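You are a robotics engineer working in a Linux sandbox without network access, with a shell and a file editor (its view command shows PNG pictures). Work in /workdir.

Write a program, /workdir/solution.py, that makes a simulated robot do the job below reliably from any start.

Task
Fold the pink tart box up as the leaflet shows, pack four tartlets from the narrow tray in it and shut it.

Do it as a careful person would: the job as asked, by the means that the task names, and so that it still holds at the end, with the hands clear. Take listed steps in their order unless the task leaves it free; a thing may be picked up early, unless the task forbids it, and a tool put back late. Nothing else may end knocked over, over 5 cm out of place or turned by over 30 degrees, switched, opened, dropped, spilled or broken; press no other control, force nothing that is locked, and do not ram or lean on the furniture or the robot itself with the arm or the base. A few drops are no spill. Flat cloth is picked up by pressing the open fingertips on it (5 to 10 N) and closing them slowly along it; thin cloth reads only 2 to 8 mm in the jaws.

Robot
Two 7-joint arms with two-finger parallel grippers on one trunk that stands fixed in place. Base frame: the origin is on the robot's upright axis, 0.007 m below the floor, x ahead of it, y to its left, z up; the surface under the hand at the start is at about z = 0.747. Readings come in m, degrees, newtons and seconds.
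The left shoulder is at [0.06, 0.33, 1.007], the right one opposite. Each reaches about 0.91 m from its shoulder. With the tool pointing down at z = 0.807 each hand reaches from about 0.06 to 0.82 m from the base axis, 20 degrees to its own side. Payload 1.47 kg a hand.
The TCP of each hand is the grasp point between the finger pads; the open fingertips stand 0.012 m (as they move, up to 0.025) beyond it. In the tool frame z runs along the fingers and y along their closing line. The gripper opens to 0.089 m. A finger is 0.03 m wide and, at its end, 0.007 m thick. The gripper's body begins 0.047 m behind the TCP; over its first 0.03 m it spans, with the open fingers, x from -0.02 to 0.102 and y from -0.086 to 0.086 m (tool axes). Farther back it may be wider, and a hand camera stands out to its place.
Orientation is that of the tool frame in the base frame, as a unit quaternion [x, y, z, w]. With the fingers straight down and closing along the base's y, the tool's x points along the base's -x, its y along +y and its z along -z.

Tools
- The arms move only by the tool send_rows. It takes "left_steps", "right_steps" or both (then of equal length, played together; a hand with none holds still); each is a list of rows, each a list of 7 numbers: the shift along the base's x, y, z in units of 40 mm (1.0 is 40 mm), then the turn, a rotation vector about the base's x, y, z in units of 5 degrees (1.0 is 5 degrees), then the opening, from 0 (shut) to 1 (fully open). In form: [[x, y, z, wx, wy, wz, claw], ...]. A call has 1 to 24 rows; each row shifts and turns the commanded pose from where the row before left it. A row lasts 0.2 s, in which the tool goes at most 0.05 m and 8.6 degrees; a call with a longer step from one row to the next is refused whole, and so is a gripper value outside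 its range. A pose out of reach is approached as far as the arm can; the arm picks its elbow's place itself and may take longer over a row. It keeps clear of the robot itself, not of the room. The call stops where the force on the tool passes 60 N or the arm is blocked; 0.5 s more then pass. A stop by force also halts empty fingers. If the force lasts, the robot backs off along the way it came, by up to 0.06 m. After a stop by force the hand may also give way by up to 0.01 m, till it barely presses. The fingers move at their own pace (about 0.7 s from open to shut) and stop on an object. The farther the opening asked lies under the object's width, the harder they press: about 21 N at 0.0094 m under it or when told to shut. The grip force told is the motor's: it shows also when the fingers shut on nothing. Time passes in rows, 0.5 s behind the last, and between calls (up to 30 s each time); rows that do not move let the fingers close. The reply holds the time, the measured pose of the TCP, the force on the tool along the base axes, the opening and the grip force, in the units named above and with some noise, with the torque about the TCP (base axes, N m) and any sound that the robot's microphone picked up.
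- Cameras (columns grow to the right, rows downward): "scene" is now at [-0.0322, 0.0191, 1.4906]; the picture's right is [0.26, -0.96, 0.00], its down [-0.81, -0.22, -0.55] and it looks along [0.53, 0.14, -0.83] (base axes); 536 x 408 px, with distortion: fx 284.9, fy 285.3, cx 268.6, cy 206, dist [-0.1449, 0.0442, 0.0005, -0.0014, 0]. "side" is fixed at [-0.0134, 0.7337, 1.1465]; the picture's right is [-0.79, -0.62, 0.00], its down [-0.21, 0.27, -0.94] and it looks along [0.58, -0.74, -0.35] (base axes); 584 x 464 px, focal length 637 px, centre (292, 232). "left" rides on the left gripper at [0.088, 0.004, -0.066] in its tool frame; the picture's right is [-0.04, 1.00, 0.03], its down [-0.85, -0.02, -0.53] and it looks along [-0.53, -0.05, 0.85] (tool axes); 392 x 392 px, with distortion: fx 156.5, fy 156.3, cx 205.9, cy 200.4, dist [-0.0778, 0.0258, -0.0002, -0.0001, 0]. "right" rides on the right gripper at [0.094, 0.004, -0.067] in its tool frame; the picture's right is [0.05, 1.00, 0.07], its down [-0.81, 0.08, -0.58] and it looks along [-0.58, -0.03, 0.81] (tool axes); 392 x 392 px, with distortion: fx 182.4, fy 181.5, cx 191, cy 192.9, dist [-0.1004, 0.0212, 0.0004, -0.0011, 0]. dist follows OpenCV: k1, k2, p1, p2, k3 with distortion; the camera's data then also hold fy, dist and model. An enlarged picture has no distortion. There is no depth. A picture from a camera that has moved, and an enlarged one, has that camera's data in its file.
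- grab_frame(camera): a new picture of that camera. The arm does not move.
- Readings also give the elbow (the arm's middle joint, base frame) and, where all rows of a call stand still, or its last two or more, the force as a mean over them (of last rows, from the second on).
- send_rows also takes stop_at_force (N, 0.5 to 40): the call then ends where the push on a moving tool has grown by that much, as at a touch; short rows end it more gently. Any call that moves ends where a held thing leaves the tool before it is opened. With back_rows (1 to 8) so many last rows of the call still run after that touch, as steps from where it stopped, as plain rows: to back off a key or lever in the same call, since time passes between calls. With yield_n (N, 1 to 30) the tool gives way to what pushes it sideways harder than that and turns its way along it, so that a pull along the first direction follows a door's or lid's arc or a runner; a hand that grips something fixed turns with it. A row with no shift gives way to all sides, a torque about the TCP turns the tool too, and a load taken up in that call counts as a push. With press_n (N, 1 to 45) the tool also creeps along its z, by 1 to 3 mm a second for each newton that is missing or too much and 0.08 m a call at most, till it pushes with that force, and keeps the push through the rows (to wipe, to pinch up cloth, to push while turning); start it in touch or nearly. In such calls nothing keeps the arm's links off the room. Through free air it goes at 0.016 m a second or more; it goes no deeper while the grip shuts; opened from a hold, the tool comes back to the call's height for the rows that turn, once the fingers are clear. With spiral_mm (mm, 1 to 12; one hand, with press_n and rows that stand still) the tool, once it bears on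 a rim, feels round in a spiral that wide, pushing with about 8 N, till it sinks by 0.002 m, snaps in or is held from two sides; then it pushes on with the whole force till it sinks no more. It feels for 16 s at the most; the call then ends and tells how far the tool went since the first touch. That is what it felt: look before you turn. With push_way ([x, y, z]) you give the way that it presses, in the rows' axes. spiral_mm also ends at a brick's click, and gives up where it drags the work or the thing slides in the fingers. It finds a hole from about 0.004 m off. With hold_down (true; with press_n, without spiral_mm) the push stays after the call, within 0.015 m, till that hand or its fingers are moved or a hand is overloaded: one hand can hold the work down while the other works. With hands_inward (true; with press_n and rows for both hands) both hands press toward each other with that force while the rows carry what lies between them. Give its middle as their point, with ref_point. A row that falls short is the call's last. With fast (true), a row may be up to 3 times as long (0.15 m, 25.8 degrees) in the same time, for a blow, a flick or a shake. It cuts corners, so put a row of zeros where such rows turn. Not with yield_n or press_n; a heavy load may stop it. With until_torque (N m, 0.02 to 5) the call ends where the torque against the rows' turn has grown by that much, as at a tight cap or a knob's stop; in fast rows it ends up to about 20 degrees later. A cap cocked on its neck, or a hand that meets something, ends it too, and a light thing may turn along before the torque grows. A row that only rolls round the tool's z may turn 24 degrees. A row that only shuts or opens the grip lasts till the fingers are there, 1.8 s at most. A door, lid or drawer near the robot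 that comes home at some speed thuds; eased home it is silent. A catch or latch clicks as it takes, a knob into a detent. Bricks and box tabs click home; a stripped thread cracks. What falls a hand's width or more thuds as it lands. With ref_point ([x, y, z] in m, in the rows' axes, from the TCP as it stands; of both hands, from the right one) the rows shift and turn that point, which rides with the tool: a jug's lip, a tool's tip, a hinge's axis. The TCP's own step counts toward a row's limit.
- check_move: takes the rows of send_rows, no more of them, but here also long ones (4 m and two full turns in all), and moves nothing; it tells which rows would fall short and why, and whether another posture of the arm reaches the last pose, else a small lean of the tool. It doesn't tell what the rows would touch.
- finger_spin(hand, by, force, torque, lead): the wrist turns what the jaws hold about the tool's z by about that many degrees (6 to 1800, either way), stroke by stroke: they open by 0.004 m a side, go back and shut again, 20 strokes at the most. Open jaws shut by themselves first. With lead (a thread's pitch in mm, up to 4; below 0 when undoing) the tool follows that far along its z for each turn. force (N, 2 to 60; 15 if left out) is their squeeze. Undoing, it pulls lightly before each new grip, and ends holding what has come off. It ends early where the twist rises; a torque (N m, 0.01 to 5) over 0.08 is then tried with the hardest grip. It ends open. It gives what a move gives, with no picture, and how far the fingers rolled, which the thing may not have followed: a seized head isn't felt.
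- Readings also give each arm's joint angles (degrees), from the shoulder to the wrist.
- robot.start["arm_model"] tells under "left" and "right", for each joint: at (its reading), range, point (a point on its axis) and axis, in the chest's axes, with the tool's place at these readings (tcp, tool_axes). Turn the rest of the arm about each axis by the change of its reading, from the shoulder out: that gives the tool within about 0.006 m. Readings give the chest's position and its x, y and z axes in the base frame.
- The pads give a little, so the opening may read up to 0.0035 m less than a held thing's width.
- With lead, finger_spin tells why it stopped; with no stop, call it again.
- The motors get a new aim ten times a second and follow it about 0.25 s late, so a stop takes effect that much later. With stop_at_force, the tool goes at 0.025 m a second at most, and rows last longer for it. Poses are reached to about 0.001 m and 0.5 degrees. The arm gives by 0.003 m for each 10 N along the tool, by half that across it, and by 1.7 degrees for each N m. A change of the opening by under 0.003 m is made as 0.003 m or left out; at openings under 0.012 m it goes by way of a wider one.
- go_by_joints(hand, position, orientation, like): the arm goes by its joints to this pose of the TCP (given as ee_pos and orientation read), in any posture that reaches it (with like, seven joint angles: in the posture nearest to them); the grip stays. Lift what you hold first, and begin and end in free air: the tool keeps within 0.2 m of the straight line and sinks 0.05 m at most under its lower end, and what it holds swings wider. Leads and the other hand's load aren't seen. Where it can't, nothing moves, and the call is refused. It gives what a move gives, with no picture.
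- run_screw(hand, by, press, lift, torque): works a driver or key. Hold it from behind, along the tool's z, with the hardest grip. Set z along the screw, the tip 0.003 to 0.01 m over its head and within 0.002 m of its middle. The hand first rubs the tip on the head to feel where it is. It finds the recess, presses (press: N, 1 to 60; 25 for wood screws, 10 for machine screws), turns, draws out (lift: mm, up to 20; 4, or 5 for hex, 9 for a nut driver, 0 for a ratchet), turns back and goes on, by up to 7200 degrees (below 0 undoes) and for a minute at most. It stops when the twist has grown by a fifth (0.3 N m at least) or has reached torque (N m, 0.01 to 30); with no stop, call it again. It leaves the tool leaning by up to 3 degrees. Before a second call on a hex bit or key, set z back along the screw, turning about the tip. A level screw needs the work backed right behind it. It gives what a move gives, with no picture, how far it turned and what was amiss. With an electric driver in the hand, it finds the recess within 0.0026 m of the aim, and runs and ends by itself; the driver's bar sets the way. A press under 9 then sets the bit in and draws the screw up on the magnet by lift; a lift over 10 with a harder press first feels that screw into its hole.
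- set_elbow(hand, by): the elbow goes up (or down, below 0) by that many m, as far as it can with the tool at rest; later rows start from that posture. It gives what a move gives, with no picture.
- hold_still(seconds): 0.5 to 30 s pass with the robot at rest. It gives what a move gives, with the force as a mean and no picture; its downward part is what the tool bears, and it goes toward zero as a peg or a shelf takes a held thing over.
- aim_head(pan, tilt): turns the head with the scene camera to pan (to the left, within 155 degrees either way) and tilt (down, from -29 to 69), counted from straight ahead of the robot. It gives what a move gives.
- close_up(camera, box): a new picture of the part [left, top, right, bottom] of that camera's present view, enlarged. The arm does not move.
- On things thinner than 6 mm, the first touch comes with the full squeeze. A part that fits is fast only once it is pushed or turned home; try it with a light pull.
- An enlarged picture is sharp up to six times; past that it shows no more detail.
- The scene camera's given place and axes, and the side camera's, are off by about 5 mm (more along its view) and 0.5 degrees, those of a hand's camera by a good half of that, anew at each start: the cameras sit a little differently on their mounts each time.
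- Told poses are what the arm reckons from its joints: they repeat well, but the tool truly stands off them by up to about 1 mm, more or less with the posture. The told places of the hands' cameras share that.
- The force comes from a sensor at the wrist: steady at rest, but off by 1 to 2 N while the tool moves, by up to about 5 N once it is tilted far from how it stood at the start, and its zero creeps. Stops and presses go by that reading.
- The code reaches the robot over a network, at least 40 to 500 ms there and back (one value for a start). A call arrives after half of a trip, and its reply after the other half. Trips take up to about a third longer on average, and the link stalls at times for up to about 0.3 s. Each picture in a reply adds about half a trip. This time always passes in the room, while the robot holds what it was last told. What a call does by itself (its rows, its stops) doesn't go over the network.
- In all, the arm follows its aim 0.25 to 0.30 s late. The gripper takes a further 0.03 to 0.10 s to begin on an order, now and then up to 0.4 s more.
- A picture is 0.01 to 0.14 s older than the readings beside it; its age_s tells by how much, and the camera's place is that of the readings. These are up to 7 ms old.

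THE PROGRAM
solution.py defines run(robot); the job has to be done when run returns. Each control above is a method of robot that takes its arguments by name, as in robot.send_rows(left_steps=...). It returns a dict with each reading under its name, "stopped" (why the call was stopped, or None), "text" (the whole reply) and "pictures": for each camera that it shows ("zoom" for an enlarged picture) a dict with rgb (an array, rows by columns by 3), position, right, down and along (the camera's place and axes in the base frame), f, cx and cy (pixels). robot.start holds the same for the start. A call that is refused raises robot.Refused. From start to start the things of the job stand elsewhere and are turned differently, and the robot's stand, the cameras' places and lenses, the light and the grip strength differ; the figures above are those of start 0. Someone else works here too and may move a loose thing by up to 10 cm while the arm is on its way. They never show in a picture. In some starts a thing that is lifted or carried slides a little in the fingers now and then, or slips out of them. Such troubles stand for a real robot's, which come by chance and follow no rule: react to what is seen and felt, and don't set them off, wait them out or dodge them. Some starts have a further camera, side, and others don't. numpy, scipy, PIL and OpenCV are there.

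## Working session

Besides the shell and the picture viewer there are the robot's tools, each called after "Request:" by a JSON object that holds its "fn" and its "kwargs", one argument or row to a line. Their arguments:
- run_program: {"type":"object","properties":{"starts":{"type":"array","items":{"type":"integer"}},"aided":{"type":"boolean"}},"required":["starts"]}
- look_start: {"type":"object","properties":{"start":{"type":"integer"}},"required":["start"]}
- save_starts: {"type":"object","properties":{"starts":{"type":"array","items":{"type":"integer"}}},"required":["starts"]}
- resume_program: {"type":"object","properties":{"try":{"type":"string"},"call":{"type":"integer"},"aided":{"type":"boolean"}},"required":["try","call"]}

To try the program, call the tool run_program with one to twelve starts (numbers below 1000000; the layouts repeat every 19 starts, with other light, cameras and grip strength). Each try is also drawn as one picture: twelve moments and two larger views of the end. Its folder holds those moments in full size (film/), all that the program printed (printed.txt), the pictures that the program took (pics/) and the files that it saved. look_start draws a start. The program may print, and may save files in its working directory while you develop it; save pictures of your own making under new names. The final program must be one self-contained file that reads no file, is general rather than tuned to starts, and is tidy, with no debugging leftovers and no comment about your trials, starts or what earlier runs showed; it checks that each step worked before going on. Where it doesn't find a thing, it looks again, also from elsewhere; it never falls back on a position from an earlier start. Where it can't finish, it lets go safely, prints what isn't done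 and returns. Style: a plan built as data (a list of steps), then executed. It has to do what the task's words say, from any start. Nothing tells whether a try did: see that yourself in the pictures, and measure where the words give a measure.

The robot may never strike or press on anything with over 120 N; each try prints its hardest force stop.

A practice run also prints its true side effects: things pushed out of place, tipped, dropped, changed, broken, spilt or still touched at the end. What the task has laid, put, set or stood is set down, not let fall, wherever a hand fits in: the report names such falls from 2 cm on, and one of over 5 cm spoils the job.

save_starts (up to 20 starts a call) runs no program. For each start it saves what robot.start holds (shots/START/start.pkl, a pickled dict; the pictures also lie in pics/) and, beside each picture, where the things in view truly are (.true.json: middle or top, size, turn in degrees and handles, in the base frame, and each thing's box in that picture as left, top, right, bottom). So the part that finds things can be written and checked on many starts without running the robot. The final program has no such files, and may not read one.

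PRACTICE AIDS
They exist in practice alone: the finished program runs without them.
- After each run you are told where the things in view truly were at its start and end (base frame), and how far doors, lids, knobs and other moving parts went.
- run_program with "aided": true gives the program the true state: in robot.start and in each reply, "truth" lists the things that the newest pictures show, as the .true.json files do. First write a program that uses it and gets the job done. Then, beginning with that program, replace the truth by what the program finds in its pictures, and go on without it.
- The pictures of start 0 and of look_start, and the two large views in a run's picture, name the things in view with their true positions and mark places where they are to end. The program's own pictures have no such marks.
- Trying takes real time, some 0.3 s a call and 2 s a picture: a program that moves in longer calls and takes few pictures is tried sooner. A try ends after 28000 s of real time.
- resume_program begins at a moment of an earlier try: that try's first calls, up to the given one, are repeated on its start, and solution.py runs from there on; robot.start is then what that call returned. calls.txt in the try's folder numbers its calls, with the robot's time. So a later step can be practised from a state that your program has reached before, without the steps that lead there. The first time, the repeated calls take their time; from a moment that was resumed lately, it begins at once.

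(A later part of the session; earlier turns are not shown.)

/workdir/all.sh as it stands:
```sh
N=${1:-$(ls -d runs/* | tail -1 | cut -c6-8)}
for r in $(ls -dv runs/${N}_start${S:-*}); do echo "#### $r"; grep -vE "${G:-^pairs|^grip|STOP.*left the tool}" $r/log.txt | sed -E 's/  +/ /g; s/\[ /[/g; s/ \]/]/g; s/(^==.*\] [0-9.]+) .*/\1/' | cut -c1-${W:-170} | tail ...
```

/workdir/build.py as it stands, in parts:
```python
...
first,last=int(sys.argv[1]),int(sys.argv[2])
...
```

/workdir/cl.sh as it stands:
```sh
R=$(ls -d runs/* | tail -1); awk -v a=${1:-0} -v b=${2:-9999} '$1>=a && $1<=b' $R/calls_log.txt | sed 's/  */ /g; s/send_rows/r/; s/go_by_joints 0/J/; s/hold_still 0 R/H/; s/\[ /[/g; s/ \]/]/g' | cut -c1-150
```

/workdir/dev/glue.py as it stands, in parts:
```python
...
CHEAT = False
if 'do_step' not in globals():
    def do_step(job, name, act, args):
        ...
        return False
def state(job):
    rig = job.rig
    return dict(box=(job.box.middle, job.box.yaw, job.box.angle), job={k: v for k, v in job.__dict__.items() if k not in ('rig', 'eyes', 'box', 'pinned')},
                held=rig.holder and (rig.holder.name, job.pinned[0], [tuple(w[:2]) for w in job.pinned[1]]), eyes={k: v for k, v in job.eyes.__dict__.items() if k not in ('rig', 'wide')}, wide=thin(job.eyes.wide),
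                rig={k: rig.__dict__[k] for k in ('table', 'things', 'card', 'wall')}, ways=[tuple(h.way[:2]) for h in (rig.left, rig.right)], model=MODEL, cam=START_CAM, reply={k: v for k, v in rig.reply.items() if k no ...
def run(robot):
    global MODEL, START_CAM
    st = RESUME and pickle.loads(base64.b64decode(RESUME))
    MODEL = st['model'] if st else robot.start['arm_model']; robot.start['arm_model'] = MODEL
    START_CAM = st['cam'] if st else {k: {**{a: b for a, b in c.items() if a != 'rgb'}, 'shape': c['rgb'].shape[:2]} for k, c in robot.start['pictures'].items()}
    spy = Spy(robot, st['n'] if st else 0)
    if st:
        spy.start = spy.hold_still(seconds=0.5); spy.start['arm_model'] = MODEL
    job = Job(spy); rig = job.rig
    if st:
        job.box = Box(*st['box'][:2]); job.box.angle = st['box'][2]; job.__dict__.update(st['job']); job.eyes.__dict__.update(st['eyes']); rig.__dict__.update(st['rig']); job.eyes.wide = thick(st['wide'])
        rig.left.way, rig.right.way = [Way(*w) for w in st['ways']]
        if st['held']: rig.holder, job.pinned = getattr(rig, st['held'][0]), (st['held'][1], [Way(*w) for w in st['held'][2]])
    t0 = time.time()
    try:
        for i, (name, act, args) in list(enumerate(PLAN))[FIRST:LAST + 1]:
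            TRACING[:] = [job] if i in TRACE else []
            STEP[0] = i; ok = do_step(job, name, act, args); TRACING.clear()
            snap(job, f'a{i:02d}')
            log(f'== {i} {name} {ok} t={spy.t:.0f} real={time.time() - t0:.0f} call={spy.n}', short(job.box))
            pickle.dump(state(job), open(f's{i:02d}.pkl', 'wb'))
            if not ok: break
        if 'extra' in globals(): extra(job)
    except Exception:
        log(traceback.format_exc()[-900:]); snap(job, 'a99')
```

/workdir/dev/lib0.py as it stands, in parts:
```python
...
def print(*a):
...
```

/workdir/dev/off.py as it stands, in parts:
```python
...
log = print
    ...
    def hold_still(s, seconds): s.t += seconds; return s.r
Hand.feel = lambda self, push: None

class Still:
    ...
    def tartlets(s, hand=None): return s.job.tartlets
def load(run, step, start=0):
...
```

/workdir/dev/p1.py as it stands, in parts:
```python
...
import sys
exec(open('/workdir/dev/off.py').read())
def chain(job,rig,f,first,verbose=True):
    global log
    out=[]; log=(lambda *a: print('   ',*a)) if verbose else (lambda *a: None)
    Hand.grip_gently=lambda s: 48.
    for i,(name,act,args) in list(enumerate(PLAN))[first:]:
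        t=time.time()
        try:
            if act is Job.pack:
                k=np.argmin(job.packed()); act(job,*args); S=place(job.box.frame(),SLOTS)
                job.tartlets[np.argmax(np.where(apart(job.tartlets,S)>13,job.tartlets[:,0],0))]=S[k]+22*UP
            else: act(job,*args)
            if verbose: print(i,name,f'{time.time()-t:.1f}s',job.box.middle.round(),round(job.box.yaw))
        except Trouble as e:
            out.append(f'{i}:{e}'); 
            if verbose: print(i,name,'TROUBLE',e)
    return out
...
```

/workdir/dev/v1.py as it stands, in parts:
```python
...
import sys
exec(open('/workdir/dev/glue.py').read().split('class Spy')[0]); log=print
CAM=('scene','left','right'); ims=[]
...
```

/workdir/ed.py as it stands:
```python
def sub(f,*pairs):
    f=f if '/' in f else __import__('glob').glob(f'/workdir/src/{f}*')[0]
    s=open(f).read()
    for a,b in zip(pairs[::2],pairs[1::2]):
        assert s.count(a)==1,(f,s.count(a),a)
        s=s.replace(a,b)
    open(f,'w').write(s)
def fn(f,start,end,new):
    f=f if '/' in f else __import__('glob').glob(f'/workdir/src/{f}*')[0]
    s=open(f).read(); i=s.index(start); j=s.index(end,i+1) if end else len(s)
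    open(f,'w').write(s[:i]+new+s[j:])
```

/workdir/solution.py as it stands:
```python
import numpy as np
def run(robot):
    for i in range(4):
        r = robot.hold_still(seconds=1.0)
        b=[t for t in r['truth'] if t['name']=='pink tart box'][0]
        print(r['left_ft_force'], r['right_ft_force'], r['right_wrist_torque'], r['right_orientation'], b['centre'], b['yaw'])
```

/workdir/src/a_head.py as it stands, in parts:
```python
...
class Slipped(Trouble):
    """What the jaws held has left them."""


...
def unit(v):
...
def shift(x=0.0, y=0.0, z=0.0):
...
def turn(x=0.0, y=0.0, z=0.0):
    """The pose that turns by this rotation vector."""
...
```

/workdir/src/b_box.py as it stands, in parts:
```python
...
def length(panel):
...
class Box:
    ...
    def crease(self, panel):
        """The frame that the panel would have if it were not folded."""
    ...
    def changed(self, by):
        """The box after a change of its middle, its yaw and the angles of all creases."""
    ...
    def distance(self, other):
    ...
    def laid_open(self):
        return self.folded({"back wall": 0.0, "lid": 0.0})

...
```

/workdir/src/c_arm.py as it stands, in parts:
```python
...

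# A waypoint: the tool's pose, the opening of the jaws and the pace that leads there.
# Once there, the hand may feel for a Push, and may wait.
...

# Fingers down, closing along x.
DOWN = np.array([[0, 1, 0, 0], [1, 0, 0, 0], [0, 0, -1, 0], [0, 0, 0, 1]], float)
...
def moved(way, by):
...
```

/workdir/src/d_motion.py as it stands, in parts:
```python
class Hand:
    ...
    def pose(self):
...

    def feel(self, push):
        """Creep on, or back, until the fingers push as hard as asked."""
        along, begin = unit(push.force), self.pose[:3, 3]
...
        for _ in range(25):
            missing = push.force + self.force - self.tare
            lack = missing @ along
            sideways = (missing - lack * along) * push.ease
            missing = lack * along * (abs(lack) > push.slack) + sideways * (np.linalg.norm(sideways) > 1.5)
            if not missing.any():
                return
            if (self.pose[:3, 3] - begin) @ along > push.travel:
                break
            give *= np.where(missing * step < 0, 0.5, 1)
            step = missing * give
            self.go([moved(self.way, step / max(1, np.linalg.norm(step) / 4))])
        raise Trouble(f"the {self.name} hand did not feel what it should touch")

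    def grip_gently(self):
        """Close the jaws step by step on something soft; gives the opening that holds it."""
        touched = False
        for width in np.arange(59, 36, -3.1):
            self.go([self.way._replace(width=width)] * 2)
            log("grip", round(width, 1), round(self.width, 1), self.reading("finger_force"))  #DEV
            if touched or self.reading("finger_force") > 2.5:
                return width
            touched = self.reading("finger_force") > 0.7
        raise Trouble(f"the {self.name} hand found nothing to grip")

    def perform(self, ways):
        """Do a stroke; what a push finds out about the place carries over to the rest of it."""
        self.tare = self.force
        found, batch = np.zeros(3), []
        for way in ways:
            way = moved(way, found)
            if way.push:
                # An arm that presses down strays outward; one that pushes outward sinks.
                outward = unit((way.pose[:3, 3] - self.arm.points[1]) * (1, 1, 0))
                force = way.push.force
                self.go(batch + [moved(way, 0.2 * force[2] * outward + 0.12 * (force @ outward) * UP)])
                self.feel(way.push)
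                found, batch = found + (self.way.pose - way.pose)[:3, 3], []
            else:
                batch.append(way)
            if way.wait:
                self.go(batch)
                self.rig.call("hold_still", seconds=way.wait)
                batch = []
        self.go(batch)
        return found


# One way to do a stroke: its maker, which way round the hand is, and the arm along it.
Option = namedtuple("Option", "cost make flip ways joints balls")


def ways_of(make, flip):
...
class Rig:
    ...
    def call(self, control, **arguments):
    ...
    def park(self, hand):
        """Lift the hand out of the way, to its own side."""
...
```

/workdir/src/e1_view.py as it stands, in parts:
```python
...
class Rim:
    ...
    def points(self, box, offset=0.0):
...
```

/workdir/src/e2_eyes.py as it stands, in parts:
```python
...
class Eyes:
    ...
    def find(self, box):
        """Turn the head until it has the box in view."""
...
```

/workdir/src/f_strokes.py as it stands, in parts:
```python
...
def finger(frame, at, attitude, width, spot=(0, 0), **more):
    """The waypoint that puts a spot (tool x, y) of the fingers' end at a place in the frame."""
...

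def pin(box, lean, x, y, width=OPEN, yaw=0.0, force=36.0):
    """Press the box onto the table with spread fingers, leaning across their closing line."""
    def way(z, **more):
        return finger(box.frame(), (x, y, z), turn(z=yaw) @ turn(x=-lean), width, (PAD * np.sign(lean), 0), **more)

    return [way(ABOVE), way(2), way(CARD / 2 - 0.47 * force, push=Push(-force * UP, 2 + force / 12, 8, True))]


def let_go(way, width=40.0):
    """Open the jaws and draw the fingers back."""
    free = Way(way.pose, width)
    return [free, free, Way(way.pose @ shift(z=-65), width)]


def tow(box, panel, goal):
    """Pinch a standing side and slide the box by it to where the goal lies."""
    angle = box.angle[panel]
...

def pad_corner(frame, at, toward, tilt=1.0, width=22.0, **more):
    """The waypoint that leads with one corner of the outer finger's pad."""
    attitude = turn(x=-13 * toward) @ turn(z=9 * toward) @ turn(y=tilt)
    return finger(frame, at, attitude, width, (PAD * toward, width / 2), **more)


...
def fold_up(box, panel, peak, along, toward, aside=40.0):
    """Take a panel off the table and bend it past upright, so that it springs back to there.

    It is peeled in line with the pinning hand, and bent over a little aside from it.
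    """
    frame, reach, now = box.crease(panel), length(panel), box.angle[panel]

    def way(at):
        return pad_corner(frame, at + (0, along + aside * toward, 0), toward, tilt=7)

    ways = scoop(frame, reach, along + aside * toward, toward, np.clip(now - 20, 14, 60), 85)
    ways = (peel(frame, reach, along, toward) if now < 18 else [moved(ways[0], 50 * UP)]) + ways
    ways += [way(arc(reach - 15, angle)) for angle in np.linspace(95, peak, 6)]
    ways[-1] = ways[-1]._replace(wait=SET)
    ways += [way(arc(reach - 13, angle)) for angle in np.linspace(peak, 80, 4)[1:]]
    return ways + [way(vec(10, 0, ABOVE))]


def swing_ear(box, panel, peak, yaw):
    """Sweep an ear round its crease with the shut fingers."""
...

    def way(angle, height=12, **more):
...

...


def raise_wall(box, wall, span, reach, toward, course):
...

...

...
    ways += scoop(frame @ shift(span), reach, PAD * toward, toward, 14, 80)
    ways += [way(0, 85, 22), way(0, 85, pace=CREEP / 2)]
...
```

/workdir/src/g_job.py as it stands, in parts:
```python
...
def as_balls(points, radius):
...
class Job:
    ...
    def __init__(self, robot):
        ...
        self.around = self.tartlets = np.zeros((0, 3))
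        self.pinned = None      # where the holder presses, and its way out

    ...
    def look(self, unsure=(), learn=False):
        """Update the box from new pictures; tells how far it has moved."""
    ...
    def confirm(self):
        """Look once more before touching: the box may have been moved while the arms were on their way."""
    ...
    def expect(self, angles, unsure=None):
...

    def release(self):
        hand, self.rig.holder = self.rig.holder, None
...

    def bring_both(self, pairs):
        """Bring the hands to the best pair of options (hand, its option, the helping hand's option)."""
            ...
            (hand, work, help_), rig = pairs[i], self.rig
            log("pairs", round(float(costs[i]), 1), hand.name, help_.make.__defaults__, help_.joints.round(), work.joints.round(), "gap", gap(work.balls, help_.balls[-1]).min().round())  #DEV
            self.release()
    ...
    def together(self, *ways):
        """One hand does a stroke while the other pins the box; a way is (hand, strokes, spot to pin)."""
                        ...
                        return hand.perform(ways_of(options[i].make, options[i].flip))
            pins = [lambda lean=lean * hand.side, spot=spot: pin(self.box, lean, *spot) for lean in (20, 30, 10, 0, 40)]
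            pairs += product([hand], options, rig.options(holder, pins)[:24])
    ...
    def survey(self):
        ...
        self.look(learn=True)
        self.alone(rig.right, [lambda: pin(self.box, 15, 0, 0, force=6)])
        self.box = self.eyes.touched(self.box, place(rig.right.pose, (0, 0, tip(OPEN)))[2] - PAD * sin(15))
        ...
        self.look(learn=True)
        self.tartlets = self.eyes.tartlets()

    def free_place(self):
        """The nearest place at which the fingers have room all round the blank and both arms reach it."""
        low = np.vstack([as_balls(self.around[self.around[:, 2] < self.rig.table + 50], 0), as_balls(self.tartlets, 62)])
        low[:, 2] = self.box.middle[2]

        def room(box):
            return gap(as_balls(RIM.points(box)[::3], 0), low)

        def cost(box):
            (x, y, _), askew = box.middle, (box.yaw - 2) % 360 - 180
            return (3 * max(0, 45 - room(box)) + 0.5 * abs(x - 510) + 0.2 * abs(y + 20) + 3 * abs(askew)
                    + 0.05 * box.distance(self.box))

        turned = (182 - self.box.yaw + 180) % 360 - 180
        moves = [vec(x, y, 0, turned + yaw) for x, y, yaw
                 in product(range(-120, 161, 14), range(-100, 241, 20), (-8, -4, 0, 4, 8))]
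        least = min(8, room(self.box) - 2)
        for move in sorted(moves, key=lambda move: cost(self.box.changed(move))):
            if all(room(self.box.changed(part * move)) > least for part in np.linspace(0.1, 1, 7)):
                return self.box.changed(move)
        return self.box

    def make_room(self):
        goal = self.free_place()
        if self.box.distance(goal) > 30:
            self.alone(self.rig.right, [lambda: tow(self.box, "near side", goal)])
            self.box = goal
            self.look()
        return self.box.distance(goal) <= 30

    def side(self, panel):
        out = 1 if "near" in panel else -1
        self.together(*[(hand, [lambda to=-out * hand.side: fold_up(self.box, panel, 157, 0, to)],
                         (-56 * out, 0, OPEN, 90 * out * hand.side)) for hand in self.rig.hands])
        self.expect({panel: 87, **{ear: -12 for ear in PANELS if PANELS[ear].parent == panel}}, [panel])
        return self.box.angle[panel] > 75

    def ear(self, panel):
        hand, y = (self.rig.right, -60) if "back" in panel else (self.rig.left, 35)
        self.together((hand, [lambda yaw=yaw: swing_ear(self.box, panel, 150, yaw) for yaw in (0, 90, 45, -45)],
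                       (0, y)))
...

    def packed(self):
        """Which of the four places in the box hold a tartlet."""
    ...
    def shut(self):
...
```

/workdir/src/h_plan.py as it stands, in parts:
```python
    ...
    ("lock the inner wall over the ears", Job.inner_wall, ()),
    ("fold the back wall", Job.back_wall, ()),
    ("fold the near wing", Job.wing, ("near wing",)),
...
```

View /workdir/v/m.png

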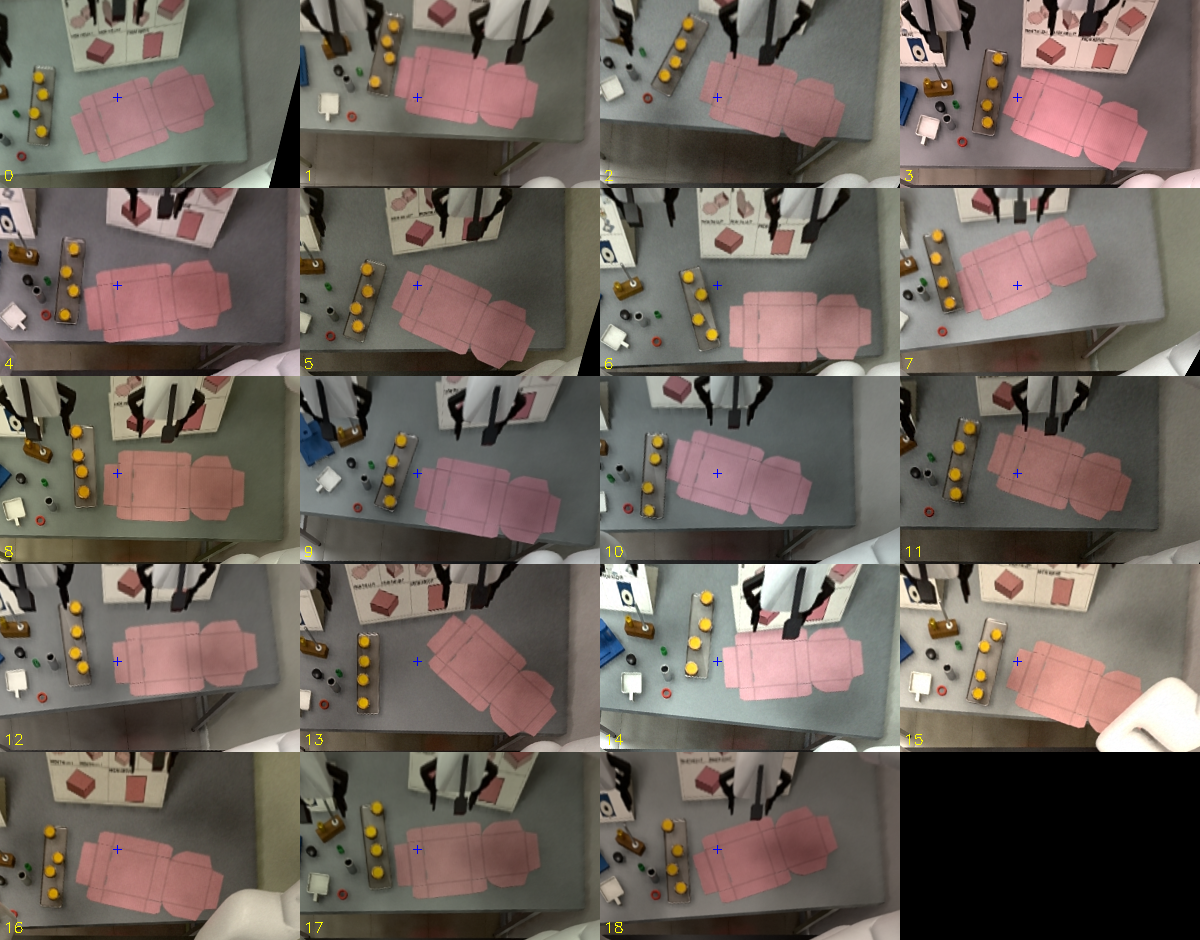

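```bash
cd /workdir && cat > /tmp/e.py <<'EOF'
from ed import *
fn('c_','# A waypoint:','# Fingers down','''# A waypoint: the tool's pose, the opening of the jaws and the pace that leads there. Once there,
# the hand may feel for a Push, may wait, and must then bear at least the given load.
Way = namedtuple("Way", "pose width pace push wait load", defaults=(FAST, None, 0.0, 0.0))

# The force to push with, how far it may be off, how far the hand may creep on to find it,
# and whether it also gives way sideways.
Push = namedtuple("Push", "force slack travel ease", defaults=(False,))

''')
fn('d_','    def feel(self, push):','    def grip_gently','''    def feel(self, push):
        """Creep on, or back, until the fingers push as hard as asked."""
        along, begin = unit(push.force), self.pose[:3, 3]
        give, step = vec(0.65, 0.65, 0.4), np.zeros(3)
        for count in range(15):
            missing = push.force + self.force - self.tare
            lack = missing @ along
            sideways = (missing - lack * along) * (push.ease and count < 4)
            missing = lack * along * (abs(lack) > push.slack) + sideways * (np.linalg.norm(sideways) > 1.7)
            if not missing.any() or (self.pose[:3, 3] - begin) @ along > push.travel:
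                return
            give *= np.where(missing * step < 0, 0.5, 1)
            step = missing * give
            self.go([moved(self.way, step / max(1, np.linalg.norm(step) / 4))])

''')
fn('d_','            if way.wait:','# One way to do','''            if way.wait:
                self.go(batch)
                self.rig.call("hold_still", seconds=way.wait)
                batch = []
            if way.load: log("load", way.load, (self.force - self.tare).round(1))  #DEV
            if np.linalg.norm(self.force - self.tare) < way.load:
                raise Slipped(f"the {self.name} hand does not feel the card")
        self.go(batch)


''')
sub('b_','{"back wall": 0.0, "lid": 0.0})','dict.fromkeys(("front wall", "wall top", "back wall", "lid"), 0.0))')
sub('a_','What the jaws held has left them.','What the fingers held or led has left them.')
fn('f_','def pin(','def let_go','''def pin(box, lean, x, y, width=OPEN, yaw=0.0, force=36.0):
    """Press the box onto the table with spread fingers, leaning across their closing line."""
    def way(z, **more):
        return finger(box.frame(), (x, y, z), turn(z=yaw) @ turn(x=-lean), width, (PAD * np.sign(lean), 0), **more)

    push = Push(-force * UP, 1.5 + force / 12, 8, ease=True)
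    return [way(ABOVE), way(2), way(CARD / 2 - 0.47 * force, push=push, load=force / 2)]


def drag(box, by, lean):
    """Slide the box a little way under the fingertips."""
    above, touch, press = pin(box, lean, 0, 0, force=8)
    return [above, touch, press, Way(shift(*by) @ press.pose, OPEN, CREEP), moved(above, by)]


''')
fn('f_','def pad_corner(','def swing_ear','''def pad_corner(frame, at, toward, width, yaw=9.0, tilt=7.0, **more):
    """The waypoint that leads with one corner of the outer finger's pad."""
    attitude = turn(x=-13 * toward) @ turn(z=yaw * toward) @ turn(y=tilt)
    return finger(frame, at, attitude, width, (PAD * toward, width / 2), **more)


def peel(box, panel, along, toward):
    """Break the crease of a flat panel: the corner of a pad bears on its edge and leads it up."""
    frame = box.laid_open().crease(panel)

    def way(angle, out, up=0.0, **more):
        return pad_corner(frame, arc(length(panel) + out, angle, along) + up * UP, toward, 50, 2, 4, **more)

    return [way(0, 5, ABOVE), way(0, 5, 10), way(0, 5, -1.5, pace=CREEP, push=Push(-3.6 * UP, 1.0, 2.5)),
            way(0, 0, -1.5, pace=CREEP / 2),
            way(0, -8, -1.5, pace=CREEP / 2, push=Push(-10 * frame[:3, 0] - 3 * UP, 1.2, 25, ease=True)),
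            way(5, -8, pace=CREEP / 2), way(10, -8), way(15, -8), way(20, -8), way(25, -8, wait=SET / 4, load=2.5),
            way(30, -7.5), way(35, -7), way(40, -6.5), way(45, -6, wait=SET / 2), way(45, 12), way(45, 12, 45)]


def scoop(frame, reach, along, toward, begin, until):
    """Get a pad under the edge of a panel that stands a little off the table, and raise it."""
    def way(angle, out, up=0.0):
        at = arc(reach, angle, along) + vec(out, 0, up - np.interp(angle, (35, 75), (9, 17)))
        return pad_corner(frame, at, toward, np.interp(angle, (30, 70), (50, 22)))

    return [way(begin, 9, ABOVE), way(begin, 9)] + [
        way(angle, np.interp(angle, (40, 70), (-3, 0))) for angle in np.linspace(begin, until, 9)]


def fold_up(box, panel, along, toward, peak):
    """Bend a peeled panel past the angle that it is to spring back to."""
    frame, reach = box.laid_open().crease(panel), length(panel)

    def way(at):
        return pad_corner(frame, at + (0, along, 0), toward, 22)

    ways = scoop(frame, reach, along, toward, np.clip(box.angle[panel] - 20, 14, 60), 85)
    ways += [way(arc(reach - 15, angle)) for angle in np.linspace(95, peak, 6)]
    ways[-1] = ways[-1]._replace(wait=SET, load=2.5)
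    ways += [way(arc(reach - 13, angle)) for angle in np.linspace(peak, 80, 4)[1:]]
    return ways + [way(vec(10, 0, ABOVE))]


''')
sub('f_','''    ways = peel(frame @ shift(span), reach, 0, toward)
    ways += scoop(''','''    ways = scoop(''','''    ways[-1] = ways[-1]._replace(wait=SET)
    ways += [way(last - back)''','''    ways[-1] = ways[-1]._replace(wait=SET, load=0.1)
    ways += [way(last - back)''')
fn('g_','    def release(self):','    def bring_both','''    def stroke(self, shape, *arguments):
        """A stroke that is laid out anew, each time, for where the box then is."""
        return lambda: shape(self.box, *arguments)

    def release(self):
        hand, self.rig.holder = self.rig.holder, None
        if hand:
            hand.go(self.pinned[1])

    def bring(self, hand, strokes):
        """Bring one hand to the start of one of the strokes, with the other out of the way."""
        self.release()
        other = self.rig.other(hand)
        self.rig.park(other)
        options = self.rig.options(hand, strokes)
        return self.rig.reach(hand, [o for o in options if gap(o.balls, other.balls).min() > 0])

    def alone(self, hand, strokes):
        option = self.bring(hand, strokes)
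        self.confirm()
        hand.perform(ways_of(option.make, option.flip))

''')
sub('g_','help_.make.__defaults__','help_.make.__closure__[0].cell_contents','pins = [lambda lean=lean * hand.side, spot=spot: pin(self.box, lean, *spot) for','pins = [self.stroke(pin, lean * hand.side, *spot) for',
'[lambda: pin(self.box, 15, 0, 0, force=6)]','[self.stroke(pin, 15, 0, 0, OPEN, 0, 6)]',
'''        self.tartlets = self.eyes.tartlets()

    def free_place''','''        self.tartlets = self.eyes.tartlets()
        self.nearest = min(self.box.middle[0] - 50, 490)
        return True

    def free_place''','''        self.pinned = None ''','''        self.nearest = 0.0      # so near to the robot the table is known to bear the box
        self.pinned = None ''')
fn('g_','    def free_place(self):','    def packed(self):','''    def free_place(self):
        """The best place to be had with room for the fingers all round the box and in reach of both arms."""
        tray = [np.linspace(a, a + 1.08 * (b - a), 8) for a, b in product(self.tartlets, repeat=2)]
        low = np.vstack([as_balls(self.around[self.around[:, 2] < self.rig.table + 50], 0),
                         as_balls(np.reshape(tray, (-1, 3)), 52)])
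        low[:, 2] = 0

        def room(box):
            return gap(as_balls(RIM.points(box)[::3] * (1, 1, 0), 0), low)

        def cost(box):
            (x, y, _), askew = box.middle, (box.yaw - 2) % 360 - 180
            return (3 * max(0, 45 - room(box)) + 3 * max(0, self.nearest - x) + 0.5 * abs(x - 500)
                    + 0.4 * abs(y) + 3 * abs(askew) + 0.05 * box.distance(self.box))

        turned = (182 - self.box.yaw + 180) % 360 - 180
        moves = [vec(x, y, 0, turned + yaw) for x, y, yaw
                 in product(range(-120, 181, 15), range(-100, 281, 20), (-8, -4, 0, 4, 8))]
        least = min(8, room(self.box) - 2)
        for move in sorted(moves, key=lambda move: cost(self.box.changed(move))):
            if all(room(self.box.changed(part * move)) > least for part in np.linspace(0.1, 1, 7)):
                return self.box.changed(move)
        return self.box

    def make_room(self):
        goal = self.free_place()
        if self.box.distance(goal) > 25:
            self.alone(self.rig.right, [self.stroke(tow, "near side", goal)])
            self.box = goal
            self.look()
        return self.box.distance(goal) <= 25

    def peel(self, panel, *ways):
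        """Lift a flat panel off the table; a way is (hand, place along the edge, leans, spot to pin)."""
        if self.box.angle[panel] < 8:
            self.together(*[(hand, [self.stroke(peel, panel, along, lean) for lean in leans], spot)
                            for hand, along, leans, spot in ways])
            self.expect({panel: 22})

    def fold(self, panel, peak, aside, *ways):
        """Peel a panel in line with the pinning hand, then bend it over a little aside from that."""
        self.peel(panel, *ways)
        self.together(*[(hand, [self.stroke(fold_up, panel, along + aside * lean, lean, peak) for lean in leans], spot)
                        for hand, along, leans, spot in ways])

    def side(self, panel):
        out = 1 if "near" in panel else -1
        self.fold(panel, 157, 40, *[(hand, 0, [-out * hand.side], (-56 * out, 0, OPEN, 90 * out * hand.side))
                                    for hand in self.rig.hands])
        self.expect({panel: 87, **{ear: -12 for ear in PANELS if PANELS[ear].parent == panel}}, [panel])
        return self.box.angle[panel] > 75

    def ear(self, panel):
        hand, y = (self.rig.right, -60) if "back" in panel else (self.rig.left, 35)
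        self.together((hand, [self.stroke(swing_ear, panel, 150, yaw) for yaw in (0, 90, 45, -45)], (0, y)))
        self.expect({panel: 85})
        return self.box.angle[panel] > 60

    def front_wall(self):
        hand, spot, course = self.rig.left, (0, 35), [(88, 100, SET), (8, 118, SET), (42, 102, 0)]
        self.peel("inner wall", (hand, 0, (1, -1), spot))
        self.together((hand, [self.stroke(raise_wall, "front wall", WALL, 56.5, lean, course) for lean in (1, -1)], spot))
        self.expect({"front wall": 40, "wall top": 30, "inner wall": 30})
        return self.box.angle["front wall"] > 20

    def inner_wall(self):
        self.rig.heard = ""
        self.together((self.rig.left, [self.stroke(roll_over)], (0, 35)))
        self.expect({"front wall": 90, "wall top": 88, "inner wall": 92, "near side": 89, "far side": 89,
                     "near front ear": 90, "far front ear": 90}, ())
        return "click" in self.rig.heard

    def back_wall(self):
        hand, spot, course = self.rig.right, (0, -30), [(92, 100, 0.5), (0, 75, 0)]
        self.peel("flap", (hand, 0, (-1, 1), spot))
        self.together((hand, [self.stroke(raise_wall, "back wall", WALL + LID, 48, lean, course) for lean in (-1, 1)], spot))
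        self.expect({"flap": 35})
        return self.box.angle["flap"] > 15

    def wing(self, panel):
        out = 1 if "near" in panel else -1
        self.fold(panel, 165, 40, (self.rig.right, 76 * out, [out], (-34 * out, 205, 64)),
                  (self.rig.left, 104 * out, [-out], (-34 * out, 263, 64)))
        self.expect({panel: 94})
        return self.box.angle[panel] > 84

    def flap(self):
        self.fold("flap", 112, PAD, (self.rig.right, 0, (-1, 1), (0, -30)))
        self.expect({"flap": 63})
        return self.box.angle["flap"] > 48

    def lid(self):
        self.together((self.rig.right, [self.stroke(stand_lid, wing, lean)
                                        for lean in (35, 25) for wing in ("near wing", "far wing")], (0, -45)))
        self.expect({"back wall": 31})
        return self.box.angle["back wall"] > 18

''')
sub('/workdir/dev/off.py','Hand.feel = lambda self, push: None','Hand.perform = lambda self, ways: self.go(ways)')
sub('/workdir/dev/glue.py','log(traceback.format_exc()[-900:]);','log("" if isinstance(e, Trouble) else traceback.format_exc()[-700:]);','except Exception:','except Exception as e:')
EOF
PYTHONPATH=. python3 /tmp/e.py; python3 dev/p1.py 48 12 | grep -v "^ \[\|tartlet \[\|held" | cut -c1-150;  X="CHEAT=True" python3 build.py 1 19 48:12
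```

```text
    pairs 2.5 left (20, -56, 0, 88.7, 90) [-16.  42.  40.  86. -21.  81.  23.] [ 61.  32.  -5.  97.   8.  38. 145.] gap 42.0
1 raise the near side 1.3s [ 527. -194.  740.] 185
2 make room round the blank 1.5s [ 497. -174.  740.] 182
    pairs 2.3 right (-40, 56, 0, 88.7, 90) [ 68.  32.  -8. 103. -54.  39. 105.] [11. 30.  1. 96. 16. 57. 93.] gap 34.0
3 raise the far side 1.8s [ 497. -174.  740.] 182
    pairs 5.8 right (-10, 0, -60) [ 31.  35.  16.  94.  -3.  45. 138.] [  6. -18.   1. 157.   1.  42.  95.] gap 26.0
4 turn in the near back ear 1.1s [ 497. -174.  740.] 182
5 turn in the far back ear 0.7s [ 497. -174.  740.] 182
    pairs 2.3 left (20, 0, 35) [  2.   8.   8. 132.  29.  41.  76.] [ 56.  15.  -4. 119.   1.  46. 143.] gap 22.0
6 turn in the near front ear 1.0s [ 497. -174.  740.] 182
7 turn in the far front ear 0.8s [ 497. -174.  740.] 182
8 raise the front wall 1.3s [ 497. -174.  740.] 182
9 lock the inner wall over the ears 0.4s [ 497. -174.  740.] 182
10 fold the back wall TROUBLE the hands do not both fit at the box
11 fold the near wing TROUBLE the hands do not both fit at the box
    pairs 4.6 right (-40, 34, 205, 64) [ 48.  62.  17.  58.  16.  29. -48.] [-11.  29.   2.  97.  12.  62.  73.] gap 14.0
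    pairs 4.7 right (-40, 34, 205, 64) [ 37.  67.  38.  58. -16.  29. -32.] [-11.  29.   2.  97.  12.  62.  73.] gap 14.0
12 fold the far wing 3.4s [ 497. -174.  740.] 182
13 fold the flap TROUBLE the hands do not both fit at the box
14 stand the lid up TROUBLE the hands do not both fit at the box
15 pack tartlet 1 0.9s [ 497. -174.  740.] 182
16 pack tartlet 2 0.5s [ 497. -174.  740.] 182
17 pack tartlet 3 TROUBLE the left hand finds no free way
18 pack tartlet 4 TROUBLE the left hand finds no free way
19 shut the lid TROUBLE the hands do not both fit at the box
12 ['10:the hands do not both fit at the box', '11:the hands do not both fit at the box', '13:the hands do not both fit at the box', '14:the hands do 
resume 048_start12 55
```

```bash
cd /workdir && python3 - <<'EOF'
from ed import *
sub('h_','''    ("fold the back wall"''','''    ("make room round the lid", Job.make_room, ()),
    ("fold the back wall"''')
EOF
X="CHEAT=True" python3 build.py 1 20 48:12
```

```text
resume 048_start12 55
```

Request:
{"fn": "resume_program", "kwargs": {
  "try": "048_start12",
  "call": 55,
  "aided": true
}}

```text
start 12: the program ran to its end; ended at 88 s after 21 calls; force stops 0; side effects: party box is still touched; picture: runs/058_start12/film.png
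truly, at the start (base frame, m): pink tart box middle [0.527, -0.195, 0.74], turned -175.0 degrees; tartlet middle [0.478, 0.125, 0.755], turned -68.0 degrees; pink tart box inside top [0.527, -0.197, 0.741], turned -175.0 degrees; tartlet middle [0.616, 0.15, 0.755], turned 0.0 degrees; tartlet middle [0.533, 0.156, 0.755], turned -179.0 degrees; tartlet middle [0.711, 0.155, 0.755], turned -173.0 degrees; pink tart box front wall middle [0.517, -0.079, 0.74], turned to -0.0 degrees (shut 90.0, open 0.0); pink tart box right front ear middle [0.405, -0.089, 0.74], turned to -0.0 degrees (shut 90.0, open 0.0); pink tart box wall top middle [0.514, -0.05, 0.74], turned to -0.0 degrees (shut 90.0, open 0.0); pink tart box right side middle [0.414, -0.205, 0.74], turned to -0.0 degrees (shut 90.0, open 0.0); pink tart box inner wall middle [0.512, -0.021, 0.74], turned to -0.0 degrees (shut 90.0, open 0.0); pump barrel middle [0.498, 0.242, 0.765], turned -75.0 degrees; pink tart box left front ear middle [0.629, -0.07, 0.74], turned to -0.0 degrees (shut 90.0, open 0.0); pink tart box left side middle [0.64, -0.186, 0.74], turned to -0.0 degrees (shut 90.0, open 0.0); pink tart box back wall middle [0.537, -0.312, 0.74], turned to -0.0 degrees (shut 90.0, open 0.0); pink tart box right back ear middle [0.424, -0.321, 0.74], turned to 0.0 degrees (shut 90.0, open 0.0)
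truly, at the end (base frame, m): pink tart box middle [0.528, -0.195, 0.74], turned -175.0 degrees; tartlet middle [0.478, 0.125, 0.755], turned -68.0 degrees; pink tart box inside top [0.528, -0.196, 0.741], turned -175.0 degrees; tartlet middle [0.616, 0.15, 0.755], turned 0.0 degrees; tartlet middle [0.533, 0.156, 0.755], turned -179.0 degrees; tartlet middle [0.711, 0.155, 0.755], turned -173.0 degrees; pink tart box right side middle [0.415, -0.205, 0.74], turned to 0.0 degrees (shut 90.0, open 0.0); pink tart box left side middle [0.641, -0.185, 0.74], turned to 0.0 degrees (shut 90.0, open 0.0); pink tart box right back ear middle [0.426, -0.32, 0.74], turned to 0.0 degrees (shut 90.0, open 0.0); pink tart box front wall middle [0.518, -0.079, 0.74], turned to 0.0 degrees (shut 90.0, open 0.0); pink tart box back wall middle [0.538, -0.311, 0.74], turned to 0.0 degrees (shut 90.0, open 0.0); pink tart box right front ear middle [0.406, -0.089, 0.74], turned to 0.0 degrees (shut 90.0, open 0.0); pink tart box left front ear middle [0.63, -0.069, 0.74], turned to 0.0 degrees (shut 90.0, open 0.0); pink tart box left back ear middle [0.65, -0.301, 0.74], turned to 0.0 degrees (shut 90.0, open 0.0); pink tart box wall top middle [0.516, -0.049, 0.74], turned to -0.0 degrees (shut 90.0, open 0.0); pink tart box inner wall middle [0.513, -0.02, 0.74], turned to -0.0 degrees (shut 90.0, open 0.0)
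truly, parts that move: pink tart box front wall turns from 90 (shut) to 0 (open) degrees: -0 at the start, -0 to -0 on the way, 0 at the end; pink tart box right front ear turns from 90 (shut) to 0 (open) degrees: -0 at the start, -0 to -0 on the way, 0 at the end; pink tart box wall top turns from 90 (shut) to 0 (open) degrees: -0 at the start, -0 to -0 on the way, -0 at the end; pink tart box right side turns from 90 (shut) to 0 (open) degrees: -0 at the start, -0 to -0 on the way, 0 at the end; pink tart box inner wall turns from 90 (shut) to 0 (open) degrees: -0 at the start, -0 to -0 on the way, -0 at the end; pink tart box left front ear turns from 90 (shut) to 0 (open) degrees: -0 at the start, -0 to -0 on the way, 0 at the end; pink tart box left side turns from 90 (shut) to 0 (open) degrees: -0 at the start, -0 to -0 on the way, 0 at the end; pink tart box back wall turns from 90 (shut) to 0 (open) degrees: -0 at the start, -0 to -0 on the way, 0 at the end
```

```bash
cd /workdir && bash all.sh
```

```text
#### runs/058_start12
load 18.0 [-1.2 -1.1 32.5]
load 2.5 [-0.4 0.2 -0.6]
TROUBLE the left hand does not feel the card
```

```bash
cd /workdir && bash cl.sh 58 80; python3 - <<'EOF'
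exec(open('dev/off.py').read())
from PIL import Image
d=pickle.load(open(sorted(glob.glob('runs/058*/look*.pkl'))[-1],'rb')); print(d['box'][:2],d['true'][:2])
Image.fromarray(np.hstack([v['rgb'] for v in d['views'][1:]])).save('v/m.png')
EOF
```

```text
58 J L 3.2 [407. -213.7 852.3] [0.1 0.4 0.1] 0.0 [572.9 -189.8 841.5] [-0.3 0.3 0.5] 88.8
59 r 1 L 2.2 [406.9 -213.7 852.3] [0.2 0.3 0.2] 49.9 [572.9 -190. 841.5] [-0.4 0.2 0.4] 88.8
63 r 11 R 4.4 [405.3 -214.3 852.7] [-0.1 0.2 0.] 49.9 [572.3 -189.4 756.8] [-2.8 -1. 28.5] 89.2
64 r 1 R 0.9 [405.3 -214.3 852.7] [0.3 0.2 0.2] 49.9 [572.2 -189.4 756.7] [-1.6 -0.9 32.9] 89.2
68 r 11 L 5.2 [405.6 -213.9 766.6] [0.2 0.4 1.3] 49.9 [572.2 -189.4 756.7] [-1.3 -0.4 32.8] 89.2
69 r 1 L 1.0 [405.6 -214. 766.4] [-1.2 1.7 3.3] 50.4 [572.2 -189.3 756.7] [-1.1 -0.5 32.6] 89.2
70 r 6 L 1.9 [407.3 -214.3 765.4] [-13.1 3.5 6.2] 52.8 [572.2 -189.3 756.7] [-0.5 -0.5 31.9] 89.2
71 r 1 L 1.0 [406.7 -214. 765.6] [-9.4 -3.4 2.] 52.0 [572.2 -189.4 756.7] [-0.7 -0.5 32.1] 89.2
72 r 1 L 1.1 [406.7 -214. 765.6] [-9.5 -2.2 1.9] 52.0 [572.2 -189.4 756.7] [-0.9 -0.5 32.2] 89.2
73 r 1 L 1.0 [406.7 -214. 765.6] [-9.6 -0.6 2.6] 52.0 [572.2 -189.4 756.7] [-0.8 -0.5 32.3] 89.2
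74 r 7 L 2.2 [420.2 -210.5 786.4] [-0.1 0.5 -0.3] 49.9 [572.2 -189.3 756.7] [-1.2 -0.6 32.7] 89.2
75 H 1.9 [419.9 -210.7 786.2] [-0.1 0.4 -0.4] 49.9 [572.2 -189.3 756.7] [-1.1 -0.5 32.8] 89.2
(array([ 526.9, -193.8,  740.4]), np.float64(184.94620637918433)) (array([ 528. , -194.9,  740. ]), np.float64(184.97330651020087))
```

View /workdir/v/m.png

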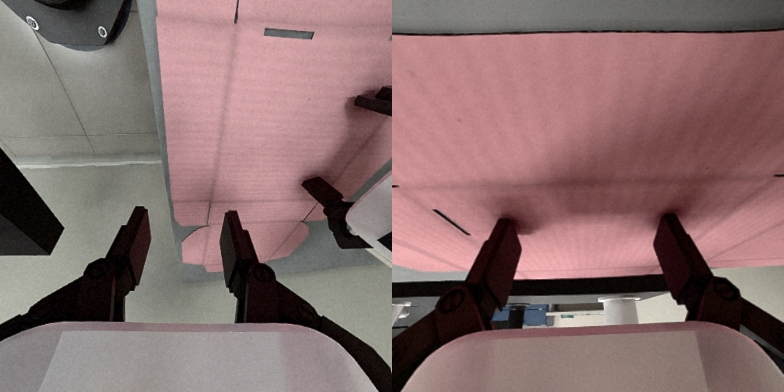

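```bash
cd /workdir && cat > /tmp/e.py <<'EOF'
from ed import *
sub('f_','def peel(box, panel, along, toward):','def peel(box, panel, along, toward, force):','Push(-10 * frame[:3, 0]','Push(-force * frame[:3, 0]')
fn('g_','    def peel(self, panel','    def fold(self','''    def peel(self, panel, *ways):
        """Lift a flat panel off the table; a way is (hand, place along the edge, leans, spot to pin)."""
        if self.box.angle[panel] >= 8:
            return
        tries = self.peeled.count(panel)
        if tries % 2:
            # A finger gets no hold where the panel ends just at the table's edge.
            inward = -22 * self.box.laid_open().crease(panel)[:3, 0]
            self.alone(self.rig.right, [self.stroke(drag, inward, lean) for lean in (-10, -20, 10)])
        self.peeled.append(panel)
        self.together(*[(hand, [self.stroke(peel, panel, along, lean, 10 + tries) for lean in leans], spot)
                        for hand, along, leans, spot in ways])
        self.expect({panel: 22})

''')
sub('g_','''        self.pinned = None ''','''        self.peeled = []        # a panel's name for each try to peel it
        self.pinned = None ''','''        hand.perform(ways_of(option.make, option.flip))

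''','''        hand.perform(ways_of(option.make, option.flip))

    def retreat(self):
        """Let go and lift both hands off the work, the one that pins it last."""
        for hand in self.rig.hands:
            hand.laden = False
            if hand is not self.rig.holder and hand.pose[2, 3] < self.rig.table + ABOVE + 10:
                hand.go(let_go(Way(hand.pose, 0), max(30, hand.width + 8)))
        self.release()

    def recover(self):
        """Stand back after a mishap and find out how things are."""
        self.retreat()
        try:
            self.look(self.touched)
        except Trouble:
            for hand in self.rig.hands:
                self.rig.park(hand)
            self.box = self.eyes.find(self.box)
            self.look(self.touched)

''','''        self.peeled = [] ''','''        self.touched = ()       # the creases that the present step works on
        self.peeled = [] ''','''            self.alone(self.rig.right, [self.stroke(drag, inward, lean) for lean in (-10, -20, 10)])
''','''            self.alone(self.rig.right, [self.stroke(drag, inward, lean) for lean in (-10, -20, 10)])
            self.look()
''')
open('src/h_plan.py','w').write('''

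# ---------------------------------------------------------------- the plan

# What a step is for, what does it, with which arguments, and which creases it changes.
Step = namedtuple("Step", "name act arguments creases", defaults=((), ()))

EARS = ("near back ear", "far back ear", "near front ear", "far front ear")
FRONT = ("front wall", "wall top", "inner wall")
BACK = ("back wall", "lid", "flap")

PLAN = [
    Step("find the blank", Job.survey),
    Step("raise the near side", Job.side, ["near side"], ["near side"]),
    Step("make room round the blank", Job.make_room),
    Step("raise the far side", Job.side, ["far side"], ["far side"]),
    *[Step(f"turn in the {ear}", Job.ear, [ear], [ear]) for ear in EARS],
    Step("raise the front wall", Job.front_wall, creases=FRONT),
    Step("lock the inner wall over the ears", Job.inner_wall, creases=FRONT),
    Step("make room round the lid", Job.make_room),
    Step("fold the back wall", Job.back_wall, creases=BACK),
    *[Step(f"fold the {wing}", Job.wing, [wing], [wing]) for wing in ("near wing", "far wing")],
    Step("fold the flap", Job.flap, creases=["flap"]),
    Step("stand the lid up", Job.lid, creases=BACK),
    *[Step(f"pack tartlet {count}", Job.pack, [count]) for count in (1, 2, 3, 4)],
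    Step("shut the lid", Job.shut, creases=BACK),
]
TRIES = 5


def do_step(job, step):
    """Do a step until its own check says that it has worked."""
    job.touched, upset = step.creases, False
    for _ in range(TRIES):
        try:
            if upset:
                job.recover()
            if step.act(job, *step.arguments):
                return True
            upset = False
            print(f"{step.name}: not yet as it should be")
        except (Trouble, job.rig.robot.Refused) as trouble:
            upset = True
            print(f"{step.name}: {trouble}")
    return False


def run(robot):
    job, remaining = Job(robot), list(PLAN)
    while remaining and do_step(job, remaining[0]):
        remaining.pop(0)
    try:
        job.retreat()
        for hand in job.rig.hands:
            job.rig.park(hand)
    except (Trouble, robot.Refused) as trouble:
        print(f"stand clear: {trouble}")
    print("Not done: " + "; ".join(step.name for step in remaining) if remaining else "The box is packed and shut.")


''')
fn('/workdir/dev/glue.py',"if 'do_step' not in","def state(","def print(*a): log('TROUBLE', *a)\n")
sub('/workdir/dev/glue.py','for i, (name, act, args) in list','for i, step in list','ok = do_step(job, name, act, args)','name = step.name; ok = do_step(job, step)')
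sub('/workdir/dev/p1.py','(name,act,args) in','(name,act,args,_) in')
EOF
PYTHONPATH=. python3 /tmp/e.py;  X="CHEAT=True;TRIES=2" python3 build.py 1 20 48:12
```

```text
resume 048_start12 55
```

Request:
{"fn": "resume_program", "kwargs": {
  "try": "048_start12",
  "call": 55,
  "aided": true
}}

```text
start 12: the program ran to its end; ended at 186 s after 92 calls; force stops 0; side effects: party box right front ear is still touched; picture: runs/059_start12/film.png
truly, at the start (base frame, m): pink tart box middle [0.527, -0.195, 0.74], turned -175.0 degrees; tartlet middle [0.478, 0.125, 0.755], turned -68.0 degrees; pink tart box inside top [0.527, -0.197, 0.741], turned -175.0 degrees; tartlet middle [0.616, 0.15, 0.755], turned 0.0 degrees; tartlet middle [0.533, 0.156, 0.755], turned -179.0 degrees; tartlet middle [0.711, 0.155, 0.755], turned -173.0 degrees; pink tart box front wall middle [0.517, -0.079, 0.74], turned to -0.0 degrees (shut 90.0, open 0.0); pink tart box right front ear middle [0.405, -0.089, 0.74], turned to -0.0 degrees (shut 90.0, open 0.0); pink tart box wall top middle [0.514, -0.05, 0.74], turned to -0.0 degrees (shut 90.0, open 0.0); pink tart box right side middle [0.414, -0.205, 0.74], turned to -0.0 degrees (shut 90.0, open 0.0); pink tart box inner wall middle [0.512, -0.021, 0.74], turned to -0.0 degrees (shut 90.0, open 0.0); pump barrel middle [0.498, 0.242, 0.765], turned -75.0 degrees; pink tart box left front ear middle [0.629, -0.07, 0.74], turned to -0.0 degrees (shut 90.0, open 0.0); pink tart box left side middle [0.64, -0.186, 0.74], turned to -0.0 degrees (shut 90.0, open 0.0); pink tart box back wall middle [0.537, -0.312, 0.74], turned to -0.0 degrees (shut 90.0, open 0.0); pink tart box right back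 ear middle [0.424, -0.321, 0.74], turned to 0.0 degrees (shut 90.0, open 0.0)
truly, at the end (base frame, m): pink tart box middle [0.487, -0.174, 0.74], turned -178.0 degrees; tartlet middle [0.478, 0.125, 0.755], turned -68.0 degrees; pink tart box inside top [0.487, -0.175, 0.741], turned -178.0 degrees; tartlet middle [0.616, 0.15, 0.755], turned 0.0 degrees; tartlet middle [0.533, 0.156, 0.755], turned -179.0 degrees; tartlet middle [0.711, 0.155, 0.755], turned -173.0 degrees; pink tart box right front ear middle [0.384, -0.062, 0.764], turned to -11.7 degrees (shut 90.0, open 0.0); pink tart box right side middle [0.394, -0.177, 0.766], turned to 74.6 degrees (shut 90.0, open 0.0); pink tart box left side middle [0.6, -0.17, 0.74], turned to 0.0 degrees (shut 90.0, open 0.0); pink tart box front wall middle [0.483, -0.057, 0.74], turned to 0.0 degrees (shut 90.0, open 0.0); pink tart box wall top middle [0.482, -0.028, 0.74], turned to 0.0 degrees (shut 90.0, open 0.0); pink tart box left front ear middle [0.596, -0.054, 0.74], turned to 0.0 degrees (shut 90.0, open 0.0); pink tart box inner wall middle [0.481, 0.001, 0.74], turned to 0.0 degrees (shut 90.0, open 0.0); pink tart box left back ear middle [0.604, -0.286, 0.74], turned to 0.0 degrees (shut 90.0, open 0.0); pink tart box right back ear middle [0.392, -0.293, 0.764], turned to -11.7 degrees (shut 90.0, open 0.0); pink tart box back wall middle [0.491, -0.291, 0.74], turned to 0.0 degrees (shut 90.0, open 0.0)
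truly, parts that move: pink tart box front wall turns from 90 (shut) to 0 (open) degrees: -0 at the start, -0 to -0 on the way, 0 at the end; pink tart box right front ear turns from 90 (shut) to 0 (open) degrees: -0 at the start, -27.7 to -0 on the way, -11.7 at the end; pink tart box wall top turns from 90 (shut) to 0 (open) degrees: -0 at the start, -0 to -0 on the way, 0 at the end; pink tart box right side turns from 90 (shut) to 0 (open) degrees: -0 at the start, -0 to 150.1 on the way, 74.6 at the end; pink tart box inner wall turns from 90 (shut) to 0 (open) degrees: -0 at the start, -0 to -0 on the way, 0 at the end; pink tart box left front ear turns from 90 (shut) to 0 (open) degrees: -0 at the start, -0 to -0 on the way, 0 at the end; pink tart box left side turns from 90 (shut) to 0 (open) degrees: -0 at the start, -0 to -0 on the way, 0 at the end; pink tart box back wall turns from 90 (shut) to 0 (open) degrees: -0 at the start, -0.2 to -0 on the way, 0 at the end
```

```bash
cd /workdir && bash all.sh
```

```text
#### runs/059_start12
load 18.0 [-0.9 -1. 32.3]
load 2.5 [-8.8 -0.9 1.]
 look 82 0.99 [-1.8 1.3 0.4 0.2] ns=22/20
load 2.5 [-4.3 2.1 6.5]
 look 92 0.99 [-0.8 1.5 0.4 0.1] ns=85/87
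== 1 raise the near side True t=110 real=78 call=93 [530.3 -191.9 740.4] 184.8
== 2 make room round the blank True t=132 real=104 call=107 [499.9 -171. 740.4] 182.2
load 18.0 [-0.2 0.5 0.2]
TROUBLE raise the far side: the left hand does not feel the card
 look 122 0.92 [-0.4 1.6 0.4 -0.1] fs=-0/0
load 4.0 [0.3 -0.4 7.3]
load 18.0 [0.1 -0.3 3.4]
TROUBLE raise the far side: the left hand does not feel the card
== 3 raise the far side False t=185 real=154 call=147 [480.9 -171.7 740.4] 182.2
```

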